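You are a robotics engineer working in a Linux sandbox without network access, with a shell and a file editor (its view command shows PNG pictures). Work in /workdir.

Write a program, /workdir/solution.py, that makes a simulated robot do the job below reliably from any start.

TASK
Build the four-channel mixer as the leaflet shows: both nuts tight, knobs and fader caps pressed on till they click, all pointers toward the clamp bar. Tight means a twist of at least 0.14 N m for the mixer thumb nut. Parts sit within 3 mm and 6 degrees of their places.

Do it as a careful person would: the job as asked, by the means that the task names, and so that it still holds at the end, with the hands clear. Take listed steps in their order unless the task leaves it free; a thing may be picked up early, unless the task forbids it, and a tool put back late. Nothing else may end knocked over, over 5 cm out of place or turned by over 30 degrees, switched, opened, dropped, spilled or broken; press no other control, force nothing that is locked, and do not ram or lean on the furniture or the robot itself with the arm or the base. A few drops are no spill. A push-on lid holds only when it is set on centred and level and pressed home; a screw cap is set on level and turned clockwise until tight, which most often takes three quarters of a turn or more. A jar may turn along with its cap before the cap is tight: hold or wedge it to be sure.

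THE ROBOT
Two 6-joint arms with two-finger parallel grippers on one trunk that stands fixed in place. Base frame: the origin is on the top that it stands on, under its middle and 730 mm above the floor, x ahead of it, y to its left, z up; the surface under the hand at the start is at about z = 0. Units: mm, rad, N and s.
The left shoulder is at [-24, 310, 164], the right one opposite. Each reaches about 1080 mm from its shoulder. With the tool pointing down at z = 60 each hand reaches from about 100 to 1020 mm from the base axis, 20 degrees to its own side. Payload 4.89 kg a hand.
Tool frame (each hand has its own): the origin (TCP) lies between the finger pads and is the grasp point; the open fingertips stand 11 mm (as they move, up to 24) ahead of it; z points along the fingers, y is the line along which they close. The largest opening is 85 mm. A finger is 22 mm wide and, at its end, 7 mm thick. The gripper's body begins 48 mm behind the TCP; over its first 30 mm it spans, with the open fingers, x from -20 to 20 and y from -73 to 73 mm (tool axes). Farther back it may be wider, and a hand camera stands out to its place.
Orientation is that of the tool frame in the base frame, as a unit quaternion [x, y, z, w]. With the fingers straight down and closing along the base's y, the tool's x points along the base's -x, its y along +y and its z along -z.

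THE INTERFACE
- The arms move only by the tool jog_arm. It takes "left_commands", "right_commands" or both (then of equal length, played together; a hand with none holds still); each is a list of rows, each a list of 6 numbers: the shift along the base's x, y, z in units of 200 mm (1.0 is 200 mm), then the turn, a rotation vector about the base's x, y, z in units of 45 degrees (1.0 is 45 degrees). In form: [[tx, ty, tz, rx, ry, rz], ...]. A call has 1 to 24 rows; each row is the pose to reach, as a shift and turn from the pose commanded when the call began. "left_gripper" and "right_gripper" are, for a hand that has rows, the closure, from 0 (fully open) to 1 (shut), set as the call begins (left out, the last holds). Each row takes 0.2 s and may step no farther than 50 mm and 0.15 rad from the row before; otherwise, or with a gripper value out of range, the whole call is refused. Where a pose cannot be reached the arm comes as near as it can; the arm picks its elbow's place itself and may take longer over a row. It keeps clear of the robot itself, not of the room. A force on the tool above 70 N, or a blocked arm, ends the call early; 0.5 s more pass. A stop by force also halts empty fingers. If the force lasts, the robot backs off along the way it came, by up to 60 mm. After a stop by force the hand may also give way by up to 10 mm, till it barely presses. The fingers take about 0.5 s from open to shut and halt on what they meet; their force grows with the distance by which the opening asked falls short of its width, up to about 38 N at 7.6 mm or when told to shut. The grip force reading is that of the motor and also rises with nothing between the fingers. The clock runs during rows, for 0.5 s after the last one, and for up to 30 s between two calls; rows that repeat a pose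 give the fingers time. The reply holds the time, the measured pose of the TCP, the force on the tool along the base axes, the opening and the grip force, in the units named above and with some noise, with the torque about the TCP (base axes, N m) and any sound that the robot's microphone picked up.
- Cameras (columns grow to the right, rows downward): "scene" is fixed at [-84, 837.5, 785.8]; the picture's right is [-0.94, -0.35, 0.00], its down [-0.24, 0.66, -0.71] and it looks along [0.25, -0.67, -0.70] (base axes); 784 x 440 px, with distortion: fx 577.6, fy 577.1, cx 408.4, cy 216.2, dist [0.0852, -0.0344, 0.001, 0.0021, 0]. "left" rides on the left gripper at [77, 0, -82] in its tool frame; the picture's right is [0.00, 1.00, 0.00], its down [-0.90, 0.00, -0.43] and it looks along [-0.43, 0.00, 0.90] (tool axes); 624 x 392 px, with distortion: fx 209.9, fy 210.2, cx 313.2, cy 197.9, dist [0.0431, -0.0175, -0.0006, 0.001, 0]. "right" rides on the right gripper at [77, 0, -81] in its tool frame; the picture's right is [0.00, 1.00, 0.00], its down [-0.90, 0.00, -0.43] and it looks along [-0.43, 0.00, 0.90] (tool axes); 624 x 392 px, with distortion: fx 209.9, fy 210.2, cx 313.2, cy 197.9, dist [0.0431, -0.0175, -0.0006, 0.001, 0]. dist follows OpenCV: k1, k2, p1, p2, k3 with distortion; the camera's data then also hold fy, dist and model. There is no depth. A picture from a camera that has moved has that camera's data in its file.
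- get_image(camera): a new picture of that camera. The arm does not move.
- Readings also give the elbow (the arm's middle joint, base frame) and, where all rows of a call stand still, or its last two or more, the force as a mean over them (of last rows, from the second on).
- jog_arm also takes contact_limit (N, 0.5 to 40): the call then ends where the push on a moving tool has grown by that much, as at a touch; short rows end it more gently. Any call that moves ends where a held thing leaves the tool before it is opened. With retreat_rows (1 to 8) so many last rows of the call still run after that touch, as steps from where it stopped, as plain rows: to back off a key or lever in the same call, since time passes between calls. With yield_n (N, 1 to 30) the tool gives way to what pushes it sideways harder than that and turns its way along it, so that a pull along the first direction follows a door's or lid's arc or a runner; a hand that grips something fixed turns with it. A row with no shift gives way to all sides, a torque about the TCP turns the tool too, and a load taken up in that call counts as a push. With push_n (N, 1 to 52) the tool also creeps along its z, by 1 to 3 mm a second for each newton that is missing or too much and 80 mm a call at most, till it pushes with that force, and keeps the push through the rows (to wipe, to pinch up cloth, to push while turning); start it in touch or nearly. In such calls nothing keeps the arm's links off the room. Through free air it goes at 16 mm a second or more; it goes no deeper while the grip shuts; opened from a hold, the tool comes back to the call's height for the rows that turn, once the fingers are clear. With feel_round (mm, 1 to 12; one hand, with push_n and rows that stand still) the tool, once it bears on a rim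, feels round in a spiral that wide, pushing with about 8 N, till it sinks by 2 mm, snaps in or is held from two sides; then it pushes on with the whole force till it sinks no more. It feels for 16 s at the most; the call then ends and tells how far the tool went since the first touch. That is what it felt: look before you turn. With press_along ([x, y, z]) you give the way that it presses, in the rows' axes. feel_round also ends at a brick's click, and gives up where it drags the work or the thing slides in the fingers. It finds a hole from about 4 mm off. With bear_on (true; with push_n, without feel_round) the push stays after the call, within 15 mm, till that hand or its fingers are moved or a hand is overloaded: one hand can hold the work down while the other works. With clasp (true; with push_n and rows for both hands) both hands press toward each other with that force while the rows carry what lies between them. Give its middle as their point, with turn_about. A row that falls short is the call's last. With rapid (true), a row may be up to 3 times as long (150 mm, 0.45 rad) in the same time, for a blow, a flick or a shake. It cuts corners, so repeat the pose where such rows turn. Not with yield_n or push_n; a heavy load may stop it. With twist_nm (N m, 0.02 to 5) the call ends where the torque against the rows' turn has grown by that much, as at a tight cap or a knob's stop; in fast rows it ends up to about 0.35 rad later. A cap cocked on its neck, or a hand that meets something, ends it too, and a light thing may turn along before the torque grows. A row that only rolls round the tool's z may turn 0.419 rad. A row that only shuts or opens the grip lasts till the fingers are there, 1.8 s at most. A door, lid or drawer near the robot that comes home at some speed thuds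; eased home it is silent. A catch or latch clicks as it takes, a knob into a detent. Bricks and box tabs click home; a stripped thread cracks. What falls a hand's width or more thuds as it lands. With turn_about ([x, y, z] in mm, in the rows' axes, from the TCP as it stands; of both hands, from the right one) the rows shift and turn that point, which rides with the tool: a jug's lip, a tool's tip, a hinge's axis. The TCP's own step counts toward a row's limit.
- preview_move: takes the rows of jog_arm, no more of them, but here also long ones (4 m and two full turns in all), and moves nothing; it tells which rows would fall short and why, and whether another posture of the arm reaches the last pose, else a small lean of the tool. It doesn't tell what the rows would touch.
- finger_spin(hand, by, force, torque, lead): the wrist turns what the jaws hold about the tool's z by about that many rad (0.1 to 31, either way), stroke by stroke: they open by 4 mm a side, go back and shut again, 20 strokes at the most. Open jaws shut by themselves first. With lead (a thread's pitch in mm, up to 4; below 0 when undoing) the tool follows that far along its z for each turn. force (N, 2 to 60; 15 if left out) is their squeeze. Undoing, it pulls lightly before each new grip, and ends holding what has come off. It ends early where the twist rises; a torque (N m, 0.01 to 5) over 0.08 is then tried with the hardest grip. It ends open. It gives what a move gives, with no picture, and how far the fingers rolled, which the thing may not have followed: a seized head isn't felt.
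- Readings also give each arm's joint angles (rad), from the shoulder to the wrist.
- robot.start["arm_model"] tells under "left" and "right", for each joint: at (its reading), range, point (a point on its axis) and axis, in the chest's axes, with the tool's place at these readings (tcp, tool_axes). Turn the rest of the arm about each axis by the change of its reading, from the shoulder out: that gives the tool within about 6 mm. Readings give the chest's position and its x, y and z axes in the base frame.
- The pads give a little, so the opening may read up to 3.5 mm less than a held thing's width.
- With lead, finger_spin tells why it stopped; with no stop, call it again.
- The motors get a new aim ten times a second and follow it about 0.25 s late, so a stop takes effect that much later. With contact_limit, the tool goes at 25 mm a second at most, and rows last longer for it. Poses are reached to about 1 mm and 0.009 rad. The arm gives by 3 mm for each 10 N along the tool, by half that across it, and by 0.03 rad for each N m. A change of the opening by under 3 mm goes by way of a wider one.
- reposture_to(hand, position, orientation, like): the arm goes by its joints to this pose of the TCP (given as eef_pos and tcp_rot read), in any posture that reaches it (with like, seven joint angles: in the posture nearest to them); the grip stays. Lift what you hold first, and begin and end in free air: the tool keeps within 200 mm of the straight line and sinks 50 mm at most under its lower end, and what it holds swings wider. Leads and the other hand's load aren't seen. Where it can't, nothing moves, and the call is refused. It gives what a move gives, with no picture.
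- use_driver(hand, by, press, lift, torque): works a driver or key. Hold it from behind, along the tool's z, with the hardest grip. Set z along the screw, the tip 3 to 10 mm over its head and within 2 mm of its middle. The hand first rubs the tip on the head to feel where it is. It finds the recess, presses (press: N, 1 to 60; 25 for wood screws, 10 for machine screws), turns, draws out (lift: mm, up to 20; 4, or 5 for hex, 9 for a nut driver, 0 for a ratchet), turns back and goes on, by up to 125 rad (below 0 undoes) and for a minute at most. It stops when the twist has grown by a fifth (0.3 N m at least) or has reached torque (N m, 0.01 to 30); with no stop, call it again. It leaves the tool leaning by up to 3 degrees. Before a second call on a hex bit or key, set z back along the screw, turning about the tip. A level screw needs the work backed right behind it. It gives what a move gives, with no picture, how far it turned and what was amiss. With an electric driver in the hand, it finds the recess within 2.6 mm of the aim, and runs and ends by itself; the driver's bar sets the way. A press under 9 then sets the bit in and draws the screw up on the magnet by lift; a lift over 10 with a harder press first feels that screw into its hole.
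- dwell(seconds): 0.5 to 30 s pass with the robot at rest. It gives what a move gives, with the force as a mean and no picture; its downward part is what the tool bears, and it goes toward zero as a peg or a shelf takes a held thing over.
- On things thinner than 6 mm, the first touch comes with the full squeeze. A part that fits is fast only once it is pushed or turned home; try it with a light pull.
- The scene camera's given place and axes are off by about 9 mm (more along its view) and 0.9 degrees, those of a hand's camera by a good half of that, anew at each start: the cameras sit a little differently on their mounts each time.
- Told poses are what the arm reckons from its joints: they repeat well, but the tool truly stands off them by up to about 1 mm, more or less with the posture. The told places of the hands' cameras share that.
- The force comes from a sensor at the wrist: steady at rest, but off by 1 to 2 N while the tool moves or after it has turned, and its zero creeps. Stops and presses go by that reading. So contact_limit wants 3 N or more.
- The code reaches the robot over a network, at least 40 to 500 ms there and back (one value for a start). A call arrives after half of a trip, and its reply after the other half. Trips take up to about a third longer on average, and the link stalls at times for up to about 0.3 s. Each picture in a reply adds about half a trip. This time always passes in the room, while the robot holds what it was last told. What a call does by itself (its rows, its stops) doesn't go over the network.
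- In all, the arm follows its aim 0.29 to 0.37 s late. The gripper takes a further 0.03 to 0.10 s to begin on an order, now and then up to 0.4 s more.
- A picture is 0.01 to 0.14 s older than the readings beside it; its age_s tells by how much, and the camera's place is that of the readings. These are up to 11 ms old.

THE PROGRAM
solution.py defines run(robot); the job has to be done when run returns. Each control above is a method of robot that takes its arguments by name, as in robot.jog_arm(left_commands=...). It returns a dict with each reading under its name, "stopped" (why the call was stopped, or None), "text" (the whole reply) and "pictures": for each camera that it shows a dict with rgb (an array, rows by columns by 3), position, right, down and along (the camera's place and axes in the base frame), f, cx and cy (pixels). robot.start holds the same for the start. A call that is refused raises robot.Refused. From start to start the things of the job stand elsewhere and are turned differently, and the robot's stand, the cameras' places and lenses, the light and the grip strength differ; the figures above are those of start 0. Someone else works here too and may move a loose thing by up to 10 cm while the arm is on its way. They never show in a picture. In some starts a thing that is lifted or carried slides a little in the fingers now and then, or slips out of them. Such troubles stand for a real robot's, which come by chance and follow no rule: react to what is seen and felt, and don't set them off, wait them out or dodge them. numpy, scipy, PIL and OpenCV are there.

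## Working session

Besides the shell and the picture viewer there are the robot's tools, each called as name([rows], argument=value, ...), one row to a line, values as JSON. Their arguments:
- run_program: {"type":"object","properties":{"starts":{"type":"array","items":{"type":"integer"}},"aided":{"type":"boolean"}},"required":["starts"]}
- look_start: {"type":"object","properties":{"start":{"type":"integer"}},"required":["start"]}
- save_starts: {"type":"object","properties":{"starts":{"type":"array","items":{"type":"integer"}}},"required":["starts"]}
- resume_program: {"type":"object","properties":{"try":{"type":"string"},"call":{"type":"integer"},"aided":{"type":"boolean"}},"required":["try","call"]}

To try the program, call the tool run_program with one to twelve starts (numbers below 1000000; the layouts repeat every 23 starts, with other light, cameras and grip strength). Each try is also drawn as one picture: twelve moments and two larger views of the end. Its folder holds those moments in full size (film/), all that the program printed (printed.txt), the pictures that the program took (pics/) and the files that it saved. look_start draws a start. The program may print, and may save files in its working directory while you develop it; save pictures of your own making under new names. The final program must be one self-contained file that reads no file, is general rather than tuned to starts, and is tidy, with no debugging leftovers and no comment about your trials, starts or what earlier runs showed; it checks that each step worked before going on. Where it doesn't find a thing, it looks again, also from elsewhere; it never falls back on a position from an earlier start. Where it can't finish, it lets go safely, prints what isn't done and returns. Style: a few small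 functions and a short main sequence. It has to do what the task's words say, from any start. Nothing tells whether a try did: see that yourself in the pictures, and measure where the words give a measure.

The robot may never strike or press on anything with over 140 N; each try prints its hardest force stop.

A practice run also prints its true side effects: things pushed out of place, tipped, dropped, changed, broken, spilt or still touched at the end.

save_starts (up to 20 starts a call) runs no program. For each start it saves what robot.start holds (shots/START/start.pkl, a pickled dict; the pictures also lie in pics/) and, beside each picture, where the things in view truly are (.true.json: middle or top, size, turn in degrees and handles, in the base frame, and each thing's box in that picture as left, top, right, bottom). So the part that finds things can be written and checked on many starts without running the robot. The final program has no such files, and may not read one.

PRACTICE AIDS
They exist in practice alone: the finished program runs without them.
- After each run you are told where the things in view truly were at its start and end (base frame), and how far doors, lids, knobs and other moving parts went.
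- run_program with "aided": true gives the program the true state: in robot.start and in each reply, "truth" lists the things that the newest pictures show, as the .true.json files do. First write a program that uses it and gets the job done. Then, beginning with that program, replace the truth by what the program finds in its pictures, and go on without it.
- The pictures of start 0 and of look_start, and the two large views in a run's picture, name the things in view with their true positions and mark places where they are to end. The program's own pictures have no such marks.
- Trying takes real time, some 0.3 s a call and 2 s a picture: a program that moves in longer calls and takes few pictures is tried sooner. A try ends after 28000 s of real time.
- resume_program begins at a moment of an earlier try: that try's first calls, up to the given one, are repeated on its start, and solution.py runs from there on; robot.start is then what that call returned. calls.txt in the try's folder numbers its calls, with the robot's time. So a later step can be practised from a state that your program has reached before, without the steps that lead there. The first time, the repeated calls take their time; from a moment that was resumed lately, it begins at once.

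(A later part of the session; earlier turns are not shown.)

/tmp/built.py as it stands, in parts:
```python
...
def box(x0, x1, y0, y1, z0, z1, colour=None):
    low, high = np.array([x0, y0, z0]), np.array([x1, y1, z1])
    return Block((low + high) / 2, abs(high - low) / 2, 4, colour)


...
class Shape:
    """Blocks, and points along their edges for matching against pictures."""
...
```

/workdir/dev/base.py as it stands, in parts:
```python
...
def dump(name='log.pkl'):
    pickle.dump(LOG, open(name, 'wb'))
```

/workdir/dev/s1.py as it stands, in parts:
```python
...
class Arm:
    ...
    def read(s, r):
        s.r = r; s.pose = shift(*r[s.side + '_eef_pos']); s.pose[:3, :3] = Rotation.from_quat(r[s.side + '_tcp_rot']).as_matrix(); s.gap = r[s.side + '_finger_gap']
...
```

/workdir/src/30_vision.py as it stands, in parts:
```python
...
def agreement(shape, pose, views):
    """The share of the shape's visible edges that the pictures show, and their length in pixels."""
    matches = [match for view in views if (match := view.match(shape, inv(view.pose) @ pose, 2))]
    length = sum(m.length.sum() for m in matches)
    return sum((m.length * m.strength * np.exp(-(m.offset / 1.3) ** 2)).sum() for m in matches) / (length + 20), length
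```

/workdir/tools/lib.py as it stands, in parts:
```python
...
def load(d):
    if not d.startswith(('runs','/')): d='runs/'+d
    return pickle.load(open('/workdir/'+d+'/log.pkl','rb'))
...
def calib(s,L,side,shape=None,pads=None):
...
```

run_program(starts=[14,15,16,17,18,19,20,22], aided=true)

```text
start 14: the program ran to its end; ended at 43 s after 38 calls; force stops 0; side effects: none; picture: runs/014_start14/film.png
truly, at the start (base frame, mm): red channel strip middle [312.0, 379.0, 26.0], turned 103.0 degrees; yellow channel strip middle [293.0, 95.0, 35.0], turned -91.0 degrees; green channel strip middle [293.0, 299.0, 35.0], turned -89.0 degrees; blue channel strip middle [177.0, 182.0, 33.0], turned -67.0 degrees; clamp bar middle [452.0, -415.0, 10.0], turned 121.0 degrees; mixer thumb nut middle [168.0, -215.0, 7.0], turned -65.0 degrees; mixer thumb nut middle [267.0, -464.0, 16.0], turned -160.0 degrees; red mixer knob middle [359.0, -485.0, 8.0], turned -179.0 degrees; red mixer knob middle [427.0, -147.0, 9.0], turned -116.0 degrees; yellow mixer knob middle [216.0, -551.0, 9.0], turned -157.0 degrees; yellow mixer knob middle [1.0, -174.0, 9.0], turned -42.0 degrees; green mixer knob middle [438.0, -232.0, 9.0], turned 99.0 degrees; green mixer knob middle [275.0, -568.0, 9.0], turned -152.0 degrees; blue mixer knob middle [150.0, -30.0, 9.0], turned -61.0 degrees; blue mixer knob middle [90.0, -81.0, 9.0], turned 59.0 degrees; fader cap middle [130.0, -84.0, 7.0], turned -15.0 degrees
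truly, at the end (base frame, mm): red channel strip middle [312.0, 379.0, 26.0], turned 103.0 degrees; yellow channel strip middle [293.0, 95.0, 35.0], turned -91.0 degrees; green channel strip middle [293.0, 299.0, 35.0], turned -89.0 degrees; blue channel strip middle [177.0, 182.0, 33.0], turned -67.0 degrees; clamp bar middle [452.0, -415.0, 10.0], turned 121.0 degrees; mixer thumb nut middle [168.0, -215.0, 7.0], turned -65.0 degrees; mixer thumb nut middle [267.0, -464.0, 16.0], turned -160.0 degrees; red mixer knob middle [359.0, -485.0, 8.0], turned -179.0 degrees; red mixer knob middle [427.0, -147.0, 9.0], turned -116.0 degrees; yellow mixer knob middle [216.0, -551.0, 9.0], turned -157.0 degrees; yellow mixer knob middle [1.0, -174.0, 9.0], turned -42.0 degrees; green mixer knob middle [438.0, -232.0, 9.0], turned 99.0 degrees; green mixer knob middle [275.0, -568.0, 9.0], turned -152.0 degrees; blue mixer knob middle [150.0, -30.0, 9.0], turned -61.0 degrees; blue mixer knob middle [90.0, -81.0, 9.0], turned 59.0 degrees; fader cap middle [130.0, -84.0, 7.0], turned -15.0 degrees
case -68 0.6392961083537196 [293.67692308 -67.70769231  52.        ]
end 1797980140.5296025 74.66090869903564 43.4

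start 15: the program ran to its end; ended at 49 s after 38 calls; force stops 0; side effects: none; picture: runs/014_start15/film.png
truly, at the start (base frame, mm): red channel strip middle [293.0, 331.0, 35.0], turned -88.0 degrees; yellow channel strip middle [293.0, 195.0, 35.0], turned -91.0 degrees; green channel strip middle [264.0, 449.0, 33.0], turned -165.0 degrees; blue channel strip middle [315.0, 259.0, 35.0], turned 87.0 degrees; clamp bar middle [217.0, -230.0, 14.0], turned -90.0 degrees; mixer thumb nut middle [483.0, -81.0, 7.0], turned 167.0 degrees; mixer thumb nut middle [168.0, -288.0, 7.0], turned -74.0 degrees; red mixer knob middle [110.0, -249.0, 9.0], turned 65.0 degrees; red mixer knob middle [269.0, -216.0, 18.0], turned 84.0 degrees; yellow mixer knob middle [101.0, -81.0, 9.0], turned -169.0 degrees; yellow mixer knob middle [424.0, -322.0, 9.0], turned -57.0 degrees; green mixer knob middle [436.0, -222.0, 9.0], turned -26.0 degrees; green mixer knob middle [429.0, 29.0, 9.0], turned 127.0 degrees; blue mixer knob middle [175.0, -33.0, 8.0], turned -103.0 degrees; blue mixer knob middle [335.0, -345.0, 18.0], turned -127.0 degrees; fader cap middle [106.0, 37.0, 7.0], turned -140.0 degrees
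truly, at the end (base frame, mm): red channel strip middle [293.0, 331.0, 35.0], turned -88.0 degrees; yellow channel strip middle [293.0, 195.0, 35.0], turned -91.0 degrees; green channel strip middle [264.0, 449.0, 33.0], turned -165.0 degrees; blue channel strip middle [315.0, 259.0, 35.0], turned 87.0 degrees; clamp bar middle [217.0, -230.0, 14.0], turned -90.0 degrees; mixer thumb nut middle [483.0, -81.0, 7.0], turned 167.0 degrees; mixer thumb nut middle [168.0, -288.0, 7.0], turned -74.0 degrees; red mixer knob middle [110.0, -249.0, 9.0], turned 65.0 degrees; red mixer knob middle [269.0, -216.0, 18.0], turned 84.0 degrees; yellow mixer knob middle [101.0, -81.0, 9.0], turned -169.0 degrees; yellow mixer knob middle [424.0, -322.0, 9.0], turned -57.0 degrees; green mixer knob middle [436.0, -222.0, 9.0], turned -26.0 degrees; green mixer knob middle [429.0, 29.0, 9.0], turned 127.0 degrees; blue mixer knob middle [175.0, -33.0, 8.0], turned -103.0 degrees; blue mixer knob middle [335.0, -345.0, 18.0], turned -127.0 degrees; fader cap middle [106.0, 37.0, 7.0], turned -140.0 degrees
case 32 0.5704559997456385 [290.70270073  32.21688459  52.        ]
end 1797980101.7676766 86.7831404209137 48.5

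start 16: the program ran to its end; ended at 52 s after 38 calls; force stops 0; side effects: none; picture: runs/014_start16/film.png
truly, at the start (base frame, mm): red channel strip middle [293.0, 281.0, 35.0], turned -88.0 degrees; yellow channel strip middle [293.0, 145.0, 35.0], turned -91.0 degrees; green channel strip middle [313.0, 424.0, 18.0], turned 90.0 degrees; blue channel strip middle [293.0, 213.0, 35.0], turned -92.0 degrees; clamp bar middle [447.0, -369.0, 5.0], turned 91.0 degrees; mixer thumb nut middle [115.0, -147.0, 7.0], turned -40.0 degrees; mixer thumb nut middle [461.0, -225.0, 7.0], turned 157.0 degrees; red mixer knob middle [165.0, -217.0, 9.0], turned 168.0 degrees; red mixer knob middle [231.0, -407.0, 18.0], turned 173.0 degrees; yellow mixer knob middle [447.0, -142.0, 9.0], turned 32.0 degrees; yellow mixer knob middle [431.0, -13.0, 9.0], turned 124.0 degrees; green mixer knob middle [407.0, -177.0, 9.0], turned -14.0 degrees; green mixer knob middle [132.0, -41.0, 9.0], turned 119.0 degrees; blue mixer knob middle [273.0, -477.0, 9.0], turned -120.0 degrees; blue mixer knob middle [276.0, -345.0, 18.0], turned -11.0 degrees; fader cap middle [345.0, -237.0, 16.0], turned -141.0 degrees
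truly, at the end (base frame, mm): red channel strip middle [293.0, 281.0, 35.0], turned -88.0 degrees; yellow channel strip middle [293.0, 145.0, 35.0], turned -91.0 degrees; green channel strip middle [313.0, 424.0, 18.0], turned 90.0 degrees; blue channel strip middle [293.0, 213.0, 35.0], turned -92.0 degrees; clamp bar middle [447.0, -369.0, 5.0], turned 91.0 degrees; mixer thumb nut middle [115.0, -147.0, 7.0], turned -40.0 degrees; mixer thumb nut middle [461.0, -225.0, 7.0], turned 157.0 degrees; red mixer knob middle [165.0, -217.0, 9.0], turned 168.0 degrees; red mixer knob middle [231.0, -407.0, 18.0], turned 173.0 degrees; yellow mixer knob middle [447.0, -142.0, 9.0], turned 32.0 degrees; yellow mixer knob middle [431.0, -13.0, 9.0], turned 124.0 degrees; green mixer knob middle [407.0, -177.0, 9.0], turned -14.0 degrees; green mixer knob middle [132.0, -41.0, 9.0], turned 119.0 degrees; blue mixer knob middle [273.0, -477.0, 9.0], turned -120.0 degrees; blue mixer knob middle [276.0, -345.0, 18.0], turned -11.0 degrees; fader cap middle [345.0, -237.0, 16.0], turned -141.0 degrees
case -18 0.6287912164138453 [290.11883408 -23.78834081  52.        ]
end 1797980141.8758245 76.19272828102112 52.1

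start 17: the program ran to its end; ended at 42 s after 38 calls; force stops 0; side effects: none; picture: runs/014_start17/film.png
truly, at the start (base frame, mm): red channel strip middle [246.0, 345.0, 35.0], turned -96.0 degrees; yellow channel strip middle [293.0, 195.0, 35.0], turned -91.0 degrees; green channel strip middle [281.0, 456.0, 32.0], turned 41.0 degrees; blue channel strip middle [320.0, 259.0, 35.0], turned 90.0 degrees; clamp bar middle [217.0, -230.0, 14.0], turned -90.0 degrees; mixer thumb nut middle [285.0, -381.0, 11.0], turned -179.0 degrees; mixer thumb nut middle [179.0, -286.0, 8.0], turned -96.0 degrees; red mixer knob middle [354.0, -315.0, 18.0], turned -106.0 degrees; red mixer knob middle [418.0, -404.0, 9.0], turned -32.0 degrees; yellow mixer knob middle [453.0, -202.0, 9.0], turned 7.0 degrees; yellow mixer knob middle [392.0, -358.0, 18.0], turned -113.0 degrees; green mixer knob middle [479.0, -291.0, 9.0], turned -101.0 degrees; green mixer knob middle [124.0, -83.0, 9.0], turned 68.0 degrees; blue mixer knob middle [417.0, -197.0, 9.0], turned 34.0 degrees; blue mixer knob middle [94.0, 32.0, 9.0], turned -70.0 degrees; fader cap middle [156.0, 146.0, 7.0], turned -176.0 degrees
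truly, at the end (base frame, mm): red channel strip middle [246.0, 345.0, 35.0], turned -96.0 degrees; yellow channel strip middle [293.0, 195.0, 35.0], turned -91.0 degrees; green channel strip middle [281.0, 456.0, 32.0], turned 41.0 degrees; blue channel strip middle [320.0, 259.0, 35.0], turned 90.0 degrees; clamp bar middle [217.0, -230.0, 14.0], turned -90.0 degrees; mixer thumb nut middle [285.0, -381.0, 11.0], turned -179.0 degrees; mixer thumb nut middle [179.0, -286.0, 8.0], turned -96.0 degrees; red mixer knob middle [354.0, -315.0, 18.0], turned -106.0 degrees; red mixer knob middle [418.0, -404.0, 9.0], turned -32.0 degrees; yellow mixer knob middle [453.0, -202.0, 9.0], turned 7.0 degrees; yellow mixer knob middle [392.0, -358.0, 18.0], turned -113.0 degrees; green mixer knob middle [479.0, -291.0, 9.0], turned -101.0 degrees; green mixer knob middle [124.0, -83.0, 9.0], turned 68.0 degrees; blue mixer knob middle [417.0, -197.0, 9.0], turned 34.0 degrees; blue mixer knob middle [94.0, 32.0, 9.0], turned -70.0 degrees; fader cap middle [156.0, 146.0, 7.0], turned -176.0 degrees
case 32 0.5579626176686635 [292.60552574  26.20375853  52.        ]
end 1797980093.7500415 77.77543354034424 41.7

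start 18: the program ran to its end; ended at 44 s after 38 calls; force stops 0; side effects: none; picture: runs/014_start18/film.png
truly, at the start (base frame, mm): red channel strip middle [293.0, 331.0, 35.0], turned -88.0 degrees; yellow channel strip middle [293.0, 195.0, 35.0], turned -91.0 degrees; green channel strip middle [243.0, 425.0, 35.0], turned -61.0 degrees; blue channel strip middle [293.0, 263.0, 35.0], turned -92.0 degrees; clamp bar middle [217.0, -230.0, 14.0], turned -90.0 degrees; mixer thumb nut middle [333.0, -227.0, 16.0], turned -70.0 degrees; mixer thumb nut middle [282.0, -363.0, 16.0], turned -30.0 degrees; red mixer knob middle [450.0, -381.0, 9.0], turned 64.0 degrees; red mixer knob middle [216.0, -390.0, 8.0], turned -7.0 degrees; yellow mixer knob middle [153.0, -299.0, 9.0], turned -154.0 degrees; yellow mixer knob middle [435.0, 8.0, 9.0], turned -99.0 degrees; green mixer knob middle [286.0, -306.0, 18.0], turned -102.0 degrees; green mixer knob middle [432.0, -114.0, 9.0], turned 98.0 degrees; blue mixer knob middle [141.0, -26.0, 9.0], turned -142.0 degrees; fader cap middle [182.0, -73.0, 7.0], turned -179.0 degrees; fader cap middle [326.0, -332.0, 16.0], turned 92.0 degrees
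truly, at the end (base frame, mm): red channel strip middle [293.0, 331.0, 35.0], turned -88.0 degrees; yellow channel strip middle [293.0, 195.0, 35.0], turned -91.0 degrees; green channel strip middle [243.0, 425.0, 35.0], turned -61.0 degrees; blue channel strip middle [293.0, 263.0, 35.0], turned -92.0 degrees; clamp bar middle [217.0, -230.0, 14.0], turned -90.0 degrees; mixer thumb nut middle [333.0, -227.0, 16.0], turned -70.0 degrees; mixer thumb nut middle [282.0, -363.0, 16.0], turned -30.0 degrees; red mixer knob middle [450.0, -381.0, 9.0], turned 64.0 degrees; red mixer knob middle [216.0, -390.0, 8.0], turned -7.0 degrees; yellow mixer knob middle [153.0, -299.0, 9.0], turned -154.0 degrees; yellow mixer knob middle [435.0, 8.0, 9.0], turned -99.0 degrees; green mixer knob middle [286.0, -306.0, 18.0], turned -102.0 degrees; green mixer knob middle [432.0, -114.0, 9.0], turned 98.0 degrees; blue mixer knob middle [141.0, -26.0, 9.0], turned -142.0 degrees; fader cap middle [182.0, -73.0, 7.0], turned -179.0 degrees; fader cap middle [326.0, -332.0, 16.0], turned 92.0 degrees
case 32 0.6223363468368623 [293.66650626  37.56958614  52.        ]
end 1797980090.8601933 74.72195553779602 43.8

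start 19: the program ran to its end; ended at 51 s after 38 calls; force stops 0; side effects: none; picture: runs/014_start19/film.png
truly, at the start (base frame, mm): red channel strip middle [119.0, 190.0, 26.0], turned 166.0 degrees; yellow channel strip middle [293.0, 195.0, 35.0], turned -91.0 degrees; green channel strip middle [259.0, 468.0, 31.0], turned 179.0 degrees; blue channel strip middle [284.0, 292.0, 35.0], turned 106.0 degrees; clamp bar middle [183.0, -266.0, 13.0], turned -1.0 degrees; mixer thumb nut middle [431.0, -433.0, 7.0], turned 66.0 degrees; mixer thumb nut middle [420.0, -241.0, 7.0], turned -121.0 degrees; red mixer knob middle [486.0, -17.0, 9.0], turned 122.0 degrees; red mixer knob middle [225.0, -347.0, 18.0], turned 113.0 degrees; yellow mixer knob middle [456.0, -146.0, 9.0], turned 121.0 degrees; yellow mixer knob middle [439.0, -305.0, 9.0], turned 46.0 degrees; green mixer knob middle [450.0, -343.0, 9.0], turned -140.0 degrees; green mixer knob middle [374.0, -415.0, 9.0], turned -120.0 degrees; blue mixer knob middle [37.0, -111.0, 9.0], turned 89.0 degrees; blue mixer knob middle [150.0, -77.0, 9.0], turned -105.0 degrees; fader cap middle [314.0, -338.0, 16.0], turned -24.0 degrees
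truly, at the end (base frame, mm): red channel strip middle [119.0, 190.0, 26.0], turned 166.0 degrees; yellow channel strip middle [293.0, 195.0, 35.0], turned -91.0 degrees; green channel strip middle [259.0, 468.0, 31.0], turned 179.0 degrees; blue channel strip middle [284.0, 292.0, 35.0], turned 106.0 degrees; clamp bar middle [183.0, -266.0, 13.0], turned -1.0 degrees; mixer thumb nut middle [431.0, -433.0, 7.0], turned 66.0 degrees; mixer thumb nut middle [420.0, -241.0, 7.0], turned -121.0 degrees; red mixer knob middle [486.0, -17.0, 9.0], turned 122.0 degrees; red mixer knob middle [225.0, -347.0, 18.0], turned 113.0 degrees; yellow mixer knob middle [456.0, -146.0, 9.0], turned 121.0 degrees; yellow mixer knob middle [439.0, -305.0, 9.0], turned 46.0 degrees; green mixer knob middle [450.0, -343.0, 9.0], turned -140.0 degrees; green mixer knob middle [374.0, -415.0, 9.0], turned -120.0 degrees; blue mixer knob middle [37.0, -111.0, 9.0], turned 89.0 degrees; blue mixer knob middle [150.0, -77.0, 9.0], turned -105.0 degrees; fader cap middle [314.0, -338.0, 16.0], turned -24.0 degrees
case 32 0.6461319775373038 [303.5912302   34.93591161  52.        ]
end 1797980098.304685 81.9289014339447 50.6

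start 20: the program ran to its end; ended at 49 s after 38 calls; force stops 0; side effects: none; picture: runs/014_start20/film.png
truly, at the start (base frame, mm): red channel strip middle [293.0, 331.0, 35.0], turned -88.0 degrees; yellow channel strip middle [293.0, 195.0, 35.0], turned -91.0 degrees; green channel strip middle [247.0, 409.0, 35.0], turned -76.0 degrees; blue channel strip middle [293.0, 263.0, 35.0], turned -92.0 degrees; clamp bar middle [131.0, -100.0, 5.0], turned 93.0 degrees; mixer thumb nut middle [249.0, -192.0, 16.0], turned 92.0 degrees; mixer thumb nut middle [458.0, -89.0, 7.0], turned -93.0 degrees; red mixer knob middle [172.0, -193.0, 9.0], turned 70.0 degrees; red mixer knob middle [338.0, -424.0, 9.0], turned 100.0 degrees; yellow mixer knob middle [407.0, 34.0, 9.0], turned -49.0 degrees; green mixer knob middle [327.0, -267.0, 18.0], turned -117.0 degrees; green mixer knob middle [181.0, -118.0, 9.0], turned -129.0 degrees; blue mixer knob middle [443.0, -358.0, 9.0], turned 41.0 degrees; blue mixer knob middle [322.0, -319.0, 18.0], turned -72.0 degrees; fader cap middle [286.0, -215.0, 16.0], turned 159.0 degrees; fader cap middle [325.0, -468.0, 7.0], turned 86.0 degrees
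truly, at the end (base frame, mm): red channel strip middle [293.0, 331.0, 35.0], turned -88.0 degrees; yellow channel strip middle [293.0, 195.0, 35.0], turned -91.0 degrees; green channel strip middle [247.0, 409.0, 35.0], turned -76.0 degrees; blue channel strip middle [293.0, 263.0, 35.0], turned -92.0 degrees; clamp bar middle [131.0, -100.0, 5.0], turned 93.0 degrees; mixer thumb nut middle [249.0, -192.0, 16.0], turned 92.0 degrees; mixer thumb nut middle [458.0, -89.0, 7.0], turned -93.0 degrees; red mixer knob middle [172.0, -193.0, 9.0], turned 70.0 degrees; red mixer knob middle [338.0, -424.0, 9.0], turned 100.0 degrees; yellow mixer knob middle [126.0, -307.0, 9.0], turned -161.0 degrees; yellow mixer knob middle [407.0, 34.0, 9.0], turned -49.0 degrees; green mixer knob middle [327.0, -267.0, 18.0], turned -117.0 degrees; green mixer knob middle [181.0, -118.0, 9.0], turned -129.0 degrees; blue mixer knob middle [443.0, -358.0, 9.0], turned 41.0 degrees; blue mixer knob middle [322.0, -319.0, 18.0], turned -72.0 degrees; fader cap middle [286.0, -215.0, 16.0], turned 159.0 degrees
case 32 0.6514556206631616 [291.82606605  32.63414556  52.        ]
end 1797980142.6056616 77.76551127433777 48.5

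start 22: the program ran to its end; ended at 58 s after 38 calls; force stops 0; side effects: none; picture: runs/014_start22/film.png
truly, at the start (base frame, mm): red channel strip middle [343.0, 420.0, 35.0], turned 174.0 degrees; yellow channel strip middle [293.0, 195.0, 35.0], turned -91.0 degrees; green channel strip middle [227.0, 406.0, 35.0], turned -102.0 degrees; blue channel strip middle [204.0, 292.0, 35.0], turned 91.0 degrees; clamp bar middle [75.0, -192.0, 5.0], turned 127.0 degrees; mixer thumb nut middle [252.0, -217.0, 16.0], turned -14.0 degrees; mixer thumb nut middle [410.0, -297.0, 7.0], turned 172.0 degrees; red mixer knob middle [262.0, -318.0, 18.0], turned 37.0 degrees; red mixer knob middle [481.0, -379.0, 9.0], turned 162.0 degrees; yellow mixer knob middle [416.0, -241.0, 8.0], turned 88.0 degrees; yellow mixer knob middle [182.0, -350.0, 9.0], turned 175.0 degrees; green mixer knob middle [450.0, -47.0, 9.0], turned -99.0 degrees; green mixer knob middle [91.0, 27.0, 9.0], turned 48.0 degrees; blue mixer knob middle [463.0, -304.0, 9.0], turned 12.0 degrees; blue mixer knob middle [475.0, -218.0, 9.0], turned 162.0 degrees; fader cap middle [159.0, 6.0, 7.0], turned -161.0 degrees
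truly, at the end (base frame, mm): red channel strip middle [343.0, 420.0, 35.0], turned 174.0 degrees; yellow channel strip middle [293.0, 195.0, 35.0], turned -91.0 degrees; green channel strip middle [227.0, 406.0, 35.0], turned -102.0 degrees; blue channel strip middle [204.0, 292.0, 35.0], turned 91.0 degrees; clamp bar middle [75.0, -192.0, 5.0], turned 127.0 degrees; mixer thumb nut middle [252.0, -217.0, 16.0], turned -14.0 degrees; mixer thumb nut middle [410.0, -297.0, 7.0], turned 172.0 degrees; red mixer knob middle [262.0, -318.0, 18.0], turned 37.0 degrees; red mixer knob middle [481.0, -379.0, 9.0], turned 162.0 degrees; yellow mixer knob middle [416.0, -241.0, 8.0], turned 88.0 degrees; yellow mixer knob middle [182.0, -350.0, 9.0], turned 175.0 degrees; green mixer knob middle [450.0, -47.0, 9.0], turned -99.0 degrees; green mixer knob middle [91.0, 27.0, 9.0], turned 48.0 degrees; blue mixer knob middle [463.0, -304.0, 9.0], turned 12.0 degrees; blue mixer knob middle [475.0, -218.0, 9.0], turned 162.0 degrees; fader cap middle [159.0, 6.0, 7.0], turned -161.0 degrees
case 32 0.5536943327768686 [288.89136163  24.9491788   52.        ]
end 1797980151.038719 82.28601551055908 58.0
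```

```bash
cd /workdir && cat >> tools/lib.py <<'E'
SURV={int(d.split('start')[1])%23:d for d in sorted(glob.glob('runs/01[234]_start*',root_dir='/workdir'))}
def short(n): return n.replace(' mixer','').replace(' channel','').replace('mixer thumb ','').replace('fader ','').replace('clamp ','')
E
cat > /tmp/t.py <<'E'
exec(open('/workdir/tools/lib.py').read())
PADS=Shape([box(-8.2,8.2,s*0.52,s*6.05,-12.2,24.3,'any') for s in (-1,1)],1)
CAL={};TR={}
for s,d in sorted(SURV.items()):
    L=load(d);T=[]
    for l in L:
        for t in l[2].get('truth',[]):
            if not any(u['name']==t['name'] and norm(np.subtract(u['centre'],t['centre']))<6 for u in T): T.append(t)
    TR[s]=T;o=f'{s} {len(T)} '
    for side in ('left','right'):
        _,_,_,c0=calib(s,L,side);P,M,V,c=calib(s,L,side,pads=PADS);CAL[s,side]=(P,M)
        o+=f" | {c[:2]} {np.degrees(c[5]):.2f} {c[6:9].round(0)} d{norm((c-c0)[6:9]):.1f} {min(agreement(Shape(CASE_FRAME+list(SLOTS.values()),6),P,[v])[0] for v in V):.2f}"
    print(o)
print(set(t['name'] for T in TR.values() for t in T)); print([t for t in TR[6] if not any(k in t['name'] for k in ('knob','cap','nut','strip','bar'))])
pickle.dump((CAL,TR),open('/workdir/dev/cal.pkl','wb'))
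E
python3 /tmp/t.py
```

```text
0 17  | [ 0.46 -0.8 ] 0.29 [-0. -5.  4.] d0.7 0.74 | [ 0.57 -0.03] 0.02 [-5.  2.  8.] d0.5 0.77
1 16  | [-0.3  -1.15] -0.11 [ 3. -1. -8.] d0.5 0.68 | [ 0.16 -0.09] 0.08 [ -1.   4. -11.] d0.5 0.72
2 16  | [0.85 0.66] 0.20 [-1.  1. -1.] d0.7 0.78 | [-0.06  0.05] 0.25 [-3. -1.  1.] d0.3 0.78
3 16  | [-0.15 -1.19] -0.06 [-2. -2.  7.] d0.4 0.76 | [-0.29 -0.54] 0.24 [-4.  3. -4.] d0.5 0.76
4 16  | [-0.64 -0.29] -0.11 [ 3. -3.  2.] d0.4 0.76 | [-0.63 -0.19] -0.18 [ 4. -2.  5.] d0.7 0.75
5 16  | [-0.99 -0.36] -0.03 [-1. -4. -4.] d0.6 0.76 | [-0.08 -0.81] -0.26 [-1.  5. -0.] d0.7 0.72
6 21  | [-0.78  0.1 ] -0.27 [  4.   1. -12.] d0.6 0.76 | [0.25 0.12] 0.43 [-3. -0.  8.] d0.5 0.78
7 16  | [0.42 0.58] -0.11 [ 3.  7. -4.] d0.4 0.76 | [0.9  0.45] 0.05 [ 1. -4. -1.] d0.7 0.78
8 18  | [0.3  0.23] -0.16 [-1.  1. 16.] d0.2 0.81 | [0.35 0.18] -0.04 [-2.  2. -4.] d0.3 0.74
9 16  | [ 0.82 -0.09] 0.12 [-8. -2. -8.] d0.3 0.75 | [ 0.72 -0.22] 0.04 [ 5.  8. -0.] d0.3 0.82
10 17  | [-0.23 -0.33] -0.39 [ 4.  4. -1.] d0.5 0.76 | [-1.08 -0.15] 0.01 [ 4. -3. -2.] d0.3 0.78
11 16  | [ 0.9  -0.64] -0.11 [-0.  1. -3.] d0.5 0.75 | [ 0.07 -0.27] 0.05 [-8.  0. -9.] d0.6 0.75
12 16  | [-0.91 -0.68] 0.06 [-1.  2. 11.] d0.4 0.73 | [-0.17 -0.32] 0.25 [10.  3. 11.] d0.5 0.80
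13 17  | [-0.09  0.77] 0.02 [ 0.  1. -2.] d0.5 0.77 | [-0.41  0.39] -0.02 [ 3.  1. -9.] d0.4 0.79
14 19  | [0.74 0.27] 0.25 [ 1.  2. -5.] d0.8 0.76 | [0.16 0.17] 0.03 [ 2.  6. -3.] d0.8 0.78
15 16  | [0.25 0.43] -0.26 [-1.  4. -8.] d0.8 0.76 | [-0.05 -0.8 ] 0.21 [-0.  4. -9.] d0.2 0.77
16 19  | [-0.62 -0.7 ] 0.00 [ 3.  1. -4.] d0.9 0.75 | [-0.46 -0.2 ] 0.13 [-1.  3.  1.] d0.6 0.77
17 16  | [ 0.23 -0.67] 0.17 [-0.  6. -6.] d0.6 0.69 | [-0.27 -0.25] -0.13 [-2.  2.  4.] d0.8 0.74
18 19  | [0.65 0.25] 0.17 [-5.  1. -4.] d0.4 0.75 | [0.13 0.44] 0.22 [ 4.  1. -1.] d0.4 0.79
19 16  | [ 0.53 -0.43] -0.15 [ 1. -7. -5.] d0.8 0.74 | [ 0.3 -0.5] 0.10 [  1.  -0. -10.] d0.7 0.77
20 17  | [-0.48 -1.02] -0.14 [-1. -0.  5.] d0.6 0.77 | [-0.17 -0.61] 0.10 [-7.  0.  3.] d0.7 0.77
21 16  | [0.4  0.28] -0.07 [ 3. -1.  6.] d0.3 0.73 | [ 0.38 -0.44] 0.01 [-4.  1. -6.] d0.5 0.74
22 16  | [-0.55  0.37] -0.19 [ 3.  8. -7.] d1.2 0.74 | [ 0.12 -0.27] 0.01 [ 1. -6.  3.] d0.6 0.77
{'sliding door', 'mixer kit leaflet', 'red channel strip', 'green channel strip', 'mixer thumb nut', 'yellow mixer knob', 'mixer kit case', 'blue channel strip', 'fader cap', 'green mixer knob', 'red mixer knob', 'yellow channel strip', 'clamp bar', 'blue mixer knob'}
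[{'name': 'mixer kit case', 'centre': [293.0, -68.0, 40.0], 'size': [224.0, 152.0, 62.0], 'yaw': -90.0, 'tilt': 0, 'foot_top_z': [9.0, 71.0]}, {'name': 'sliding door', 'centre': [540.0, -81.0, 311.0], 'handles': [[485.0, -530.0, 295.0]], 'moves': 'slides', 'axis': [0.0, 1.0, 0.0], 'now': 970.0, 'shut_open': [0.0, 970.0]}, {'name': 'mixer kit leaflet', 'centre': [459.0, 192.0, 148.0], 'size': [420.0, 115.0, 296.0], 'yaw': -90.0, 'tilt': 0, 'foot_top_z': [0.0, 296.0]}]
```

```bash
cd /workdir; ls; ls src dev tools; wc -l src/*.py; cat src/00_head.py src/10_geom.py src/20_shapes.py
```

```text
dev
pics
runs
shots
solution.py
src
start0
tools
view
dev:
base.py
cal.pkl
e1.py
e2.py
e3.py
e4.py
e5.py
e6.py
e7.py
ex.py
s1.py

src:
00_head.py
10_geom.py
20_shapes.py
30_vision.py
40_arm.py

tools:
ba.py
cam.py
lib.py
mont.py
ov.py
show.py
sl.py
truth.py
   14 src/00_head.py
   52 src/10_geom.py
  122 src/20_shapes.py
  140 src/30_vision.py
   79 src/40_arm.py
  407 total
"""Builds the four-channel mixer: strips, clamp bar, nuts, knobs, fader caps.

Parts are found with the hand cameras by fitting the edges of simple solid models.
Poses are 4 x 4 matrices in the base frame; units are mm, rad and N.
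"""
import itertools
from collections import namedtuple

import cv2
import numpy as np
from numpy import pi, radians
from numpy.linalg import inv, norm
from scipy.spatial.transform import Rotation


# ---------------------------------------------------------------- poses

def shift(x=0.0, y=0.0, z=0.0):
    pose = np.eye(4)
    pose[:3, 3] = x, y, z
    return pose


def turn(x=0.0, y=0.0, z=0.0):
    pose = np.eye(4)
    pose[:3, :3] = cv2.Rodrigues(np.array([x, y, z], float))[0]
    return pose


def at(pose):
    return pose[..., :3, 3]


def rotvec(pose):
    return Rotation.from_matrix(pose[..., :3, :3]).as_rotvec()


def apply(poses, points):
    return points @ np.swapaxes(poses[..., :3, :3], -1, -2) + poses[..., None, :3, 3]


def unit(vectors):
    return vectors / (norm(vectors, axis=-1, keepdims=True) + 1e-9)


def dot(a, b):
    return np.einsum("...i,...i", a, b)


def wrap(angle):
    return (angle + pi) % (2 * pi) - pi


def tilt(pose):
    """Rotation vector that takes the vertical to the pose's z axis."""
    x, y, z = pose[:3, 2]
    return np.arctan2(np.hypot(x, y), z) * unit(np.array([-y, x, 0]))


def heading(pose):
    level = turn(*-tilt(pose)) @ pose
    return np.arctan2(level[1, 0], level[0, 0])


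DOWN = turn(y=pi)


# ---------------------------------------------------------------- shapes

Block = namedtuple("Block", "centre half sides colour")  # an upright box (4 sides) or drum; if flat, a print


def box(x0, x1, y0, y1, z0, z1, colour=None):
    low, high = np.array([x0, y0, z0]), np.array([x1, y1, z1])
    return Block((low + high) / 2, abs(high - low) / 2, 4, colour)


def drum(x, y, radius, z0, z1, colour=None, sides=24):
    return box(x - radius, x + radius, y - radius, y + radius, z0, z1, colour)._replace(sides=sides)


def distance(block, points):
    """Signed distance of points from a block."""
    local = points - block.centre
    over = abs(local) - block.half
    if block.sides > 4:
        over = np.stack([np.hypot(local[..., 0], local[..., 1]) - block.half[0], over[..., 2]], -1)
    return norm(np.maximum(over, 0), axis=-1) + np.minimum(over.max(-1), 0)


def outline(block):
    """Corners of a block's ground plan, anticlockwise, about its centre."""
    angles = (np.arange(block.sides) + 0.5) * 2 * pi / block.sides
    return np.c_[np.cos(angles), np.sin(angles), 0 * angles] * block.half * (2 ** 0.5 if block.sides == 4 else 1)


def block_edges(block):
    """Each edge as: start, end, the normals of its two faces, the way out of the block."""
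    ring, up = block.centre + outline(block), np.array([0, 0, 1.0])
    rise = block.half * up
    walls = unit(np.cross(np.roll(ring, -1, 0) - ring, up))
    for a, b, wall, before in zip(ring, np.roll(ring, -1, 0), walls, np.roll(walls, 1, 0)):
        if block.half[2] == 0:
            facing = up if block.centre[2] >= 0 else -up
            yield a, b, facing, facing, wall
        else:
            yield a + rise, b + rise, up, wall, wall + up
            yield a - rise, b - rise, -up, wall, wall - up
            yield a - rise, a + rise, before, wall, wall + before


class Shape:
    """Blocks, and points along their edges for matching against pictures."""

    def __init__(self, blocks, spacing):
        self.blocks = blocks
        self.solids = [b for b in blocks if b.half[2] > 0]
        self.corners = np.vstack([b.centre + outline(b) + [0, 0, s * b.half[2]] for b in self.solids for s in (-1, 1)])
        rows = []
        for block in (b for b in blocks if b.colour):
            for a, b, *rest in block_edges(block):
                count = max(1, round(norm(b - a) / spacing))
                rows += [(a + (b - a) * (i + 0.5) / count, (b - a) / count, *rest, TINTS[block.colour]) for i in range(count)]
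        self.points, self.steps, self.face_a, self.face_b, self.outward, self.tints = np.array(rows).transpose(1, 0, 2)
        self.smooth = abs(dot(self.face_a, self.face_b) - 0.85) < 0.14

    def showing(self, eyes):
        """Which edge points face these eyes, and which of them bound their block in the picture."""
        a, b = (eyes @ face.T > dot(face, self.points) for face in (self.face_a, self.face_b))
        return (a ^ b) | (a & ~self.smooth), (a ^ b) | (dot(self.face_a, self.face_b) > 0.99)


def hidden(blocks, eye, points):
    """Which points lie behind one of the blocks."""
    covered = np.zeros(len(points), bool)
    rays = eye - points + 1e-9
    for block in blocks:
        start, half = points - block.centre, block.half * (0.97 if block.sides > 4 else 1) - 0.1
        ends = np.stack([(-half - start) / rays, (half - start) / rays])
        enter, leave = ends.min(0), ends.max(0)
        if block.sides > 4:
            a, b = dot(rays[:, :2], rays[:, :2]), dot(rays[:, :2], start[:, :2])
            root = np.sqrt(np.maximum(b * b - a * (dot(start[:, :2], start[:, :2]) - half[0] ** 2), 0))
            enter[:, :2], leave[:, :2] = ((-b - root) / a)[:, None], ((root - b) / a)[:, None]
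        covered |= np.maximum(enter.max(1), 0) < np.minimum(leave.min(1), 1)
    return covered


# How each colour differs from what lies round it, as weights on the logarithms of red, green and blue.
TINTS = {"red": (1, -1, 0), "yellow": (0, 1, -1), "green": (-1, 1, 0), "blue": (-1, 0, 1), "brass": (0, 1, -1),
         "white": (0, 0, 1), "dark": (-0.4, -0.4, -0.2), "any": (0, 0, 0)}
CHANNELS = {"red": 57, "yellow": 19, "green": -19, "blue": -57}
STUDS = [(59, -97), (59, 97)]
SHAFTS, FADER, DECK = (32, -1), -36, 52

# The case, from the middle of its deck; x points to the back.
CASE_FRAME = ([box(-74, 74, -77.5, 77.5, -43, 0)] + [box(-74, 74, s * 77.5, s * 111, -43, 2) for s in (-1, 1)]
              + [box(-73.5, -67.6, y - 16, y + 16, 0, 0, colour) for colour, y in CHANNELS.items()])
SLOTS = {colour: box(-52.4, 52.4, y - 15.5, y + 15.5, 0, 0, "dark") for colour, y in CHANNELS.items()}


def strip_blocks(colour):
    """A channel strip, from the middle of its face."""
    return ([box(-67, 67, -18.5, 18.5, -2, 0, "any"), box(-52, 52, -15, 15, -34, -2, "any"), box(-65, -57, -7, 7, 0, 18, colour),
             box(-67, -53, -18.5, 18.5, 0, 0, colour), box(49.5, 67, -18.5, 18.5, 0, 0, colour), box(-51.5, -21, -1.4, 1.4, 0, 0, "dark"),
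             box(FADER - 3, FADER + 3, -1, 1, 0, 9)]
            + [block for x in SHAFTS for block in (drum(x, 0, 8, 0, 0, colour, 16), drum(x, 0, 3, 0, 10))])


def knob_blocks(colour):
    return [drum(0, 0, 8, -8.5, 8.5, colour), box(1, 8, -0.9, 0.9, 8.5, 8.5, "dark" if colour == "yellow" else "white"),
            drum(0, 0, 6, -8.5, -8.5, "dark")]


BAR = [box(-110, 110, -8, 8, -5, 5, "any")] + [drum(x, 0, 3.5, z, z, "dark", 12) for x in (-97, 97) for z in (-5, 5)]
NUT = [drum(0, 0, 11, -7, 7, "brass")] + [drum(0, 0, 2.7, z, z, "dark", 12) for z in (-7, 7)]
CAP = [box(-10, 10, -6, 6, -7, 7, "any"), box(-0.8, 0.8, -6, 6, 7, 7, "dark")]
CASE_HULL = [box(-74, 74, -111, 111, -43, 2), box(48, 70, -110, 110, 2, 26), box(-66, -56, -65, 65, 2, 20)]

# The workplace, in the bench frame: origin on the table under the board's middle, x toward the wall.
TABLE, BOARD = box(-350, 222, -600, 600, -40, 0), box(-101, 101, -400, 400, 0, 9)
ROOM = [(shift(), [TABLE, BOARD, box(222, 400, -560, 900, -40, 2000), drum(190, -462, 16, 160, 2000),
                   box(-60, 400, 598, 900, -40, 2000), box(178, 222, 45, 478, 0, 300)]),
        (shift(111) @ turn(y=radians(13)), [box(0, 60, 45, 478, 0, 312)])]
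# The robot's own fixed parts: the mast, its bracket and the arms' feet.
TRUNK = [(shift(), [drum(0, 0, 50, 0, 80), box(-110, 82, -24, 24, 80, 122), drum(60, 420, 76, 0, 100), drum(60, -420, 76, 0, 100)]),
         (shift(z=110) @ turn(y=-0.13), [drum(0, 0, 28, 0, 800)])]
```

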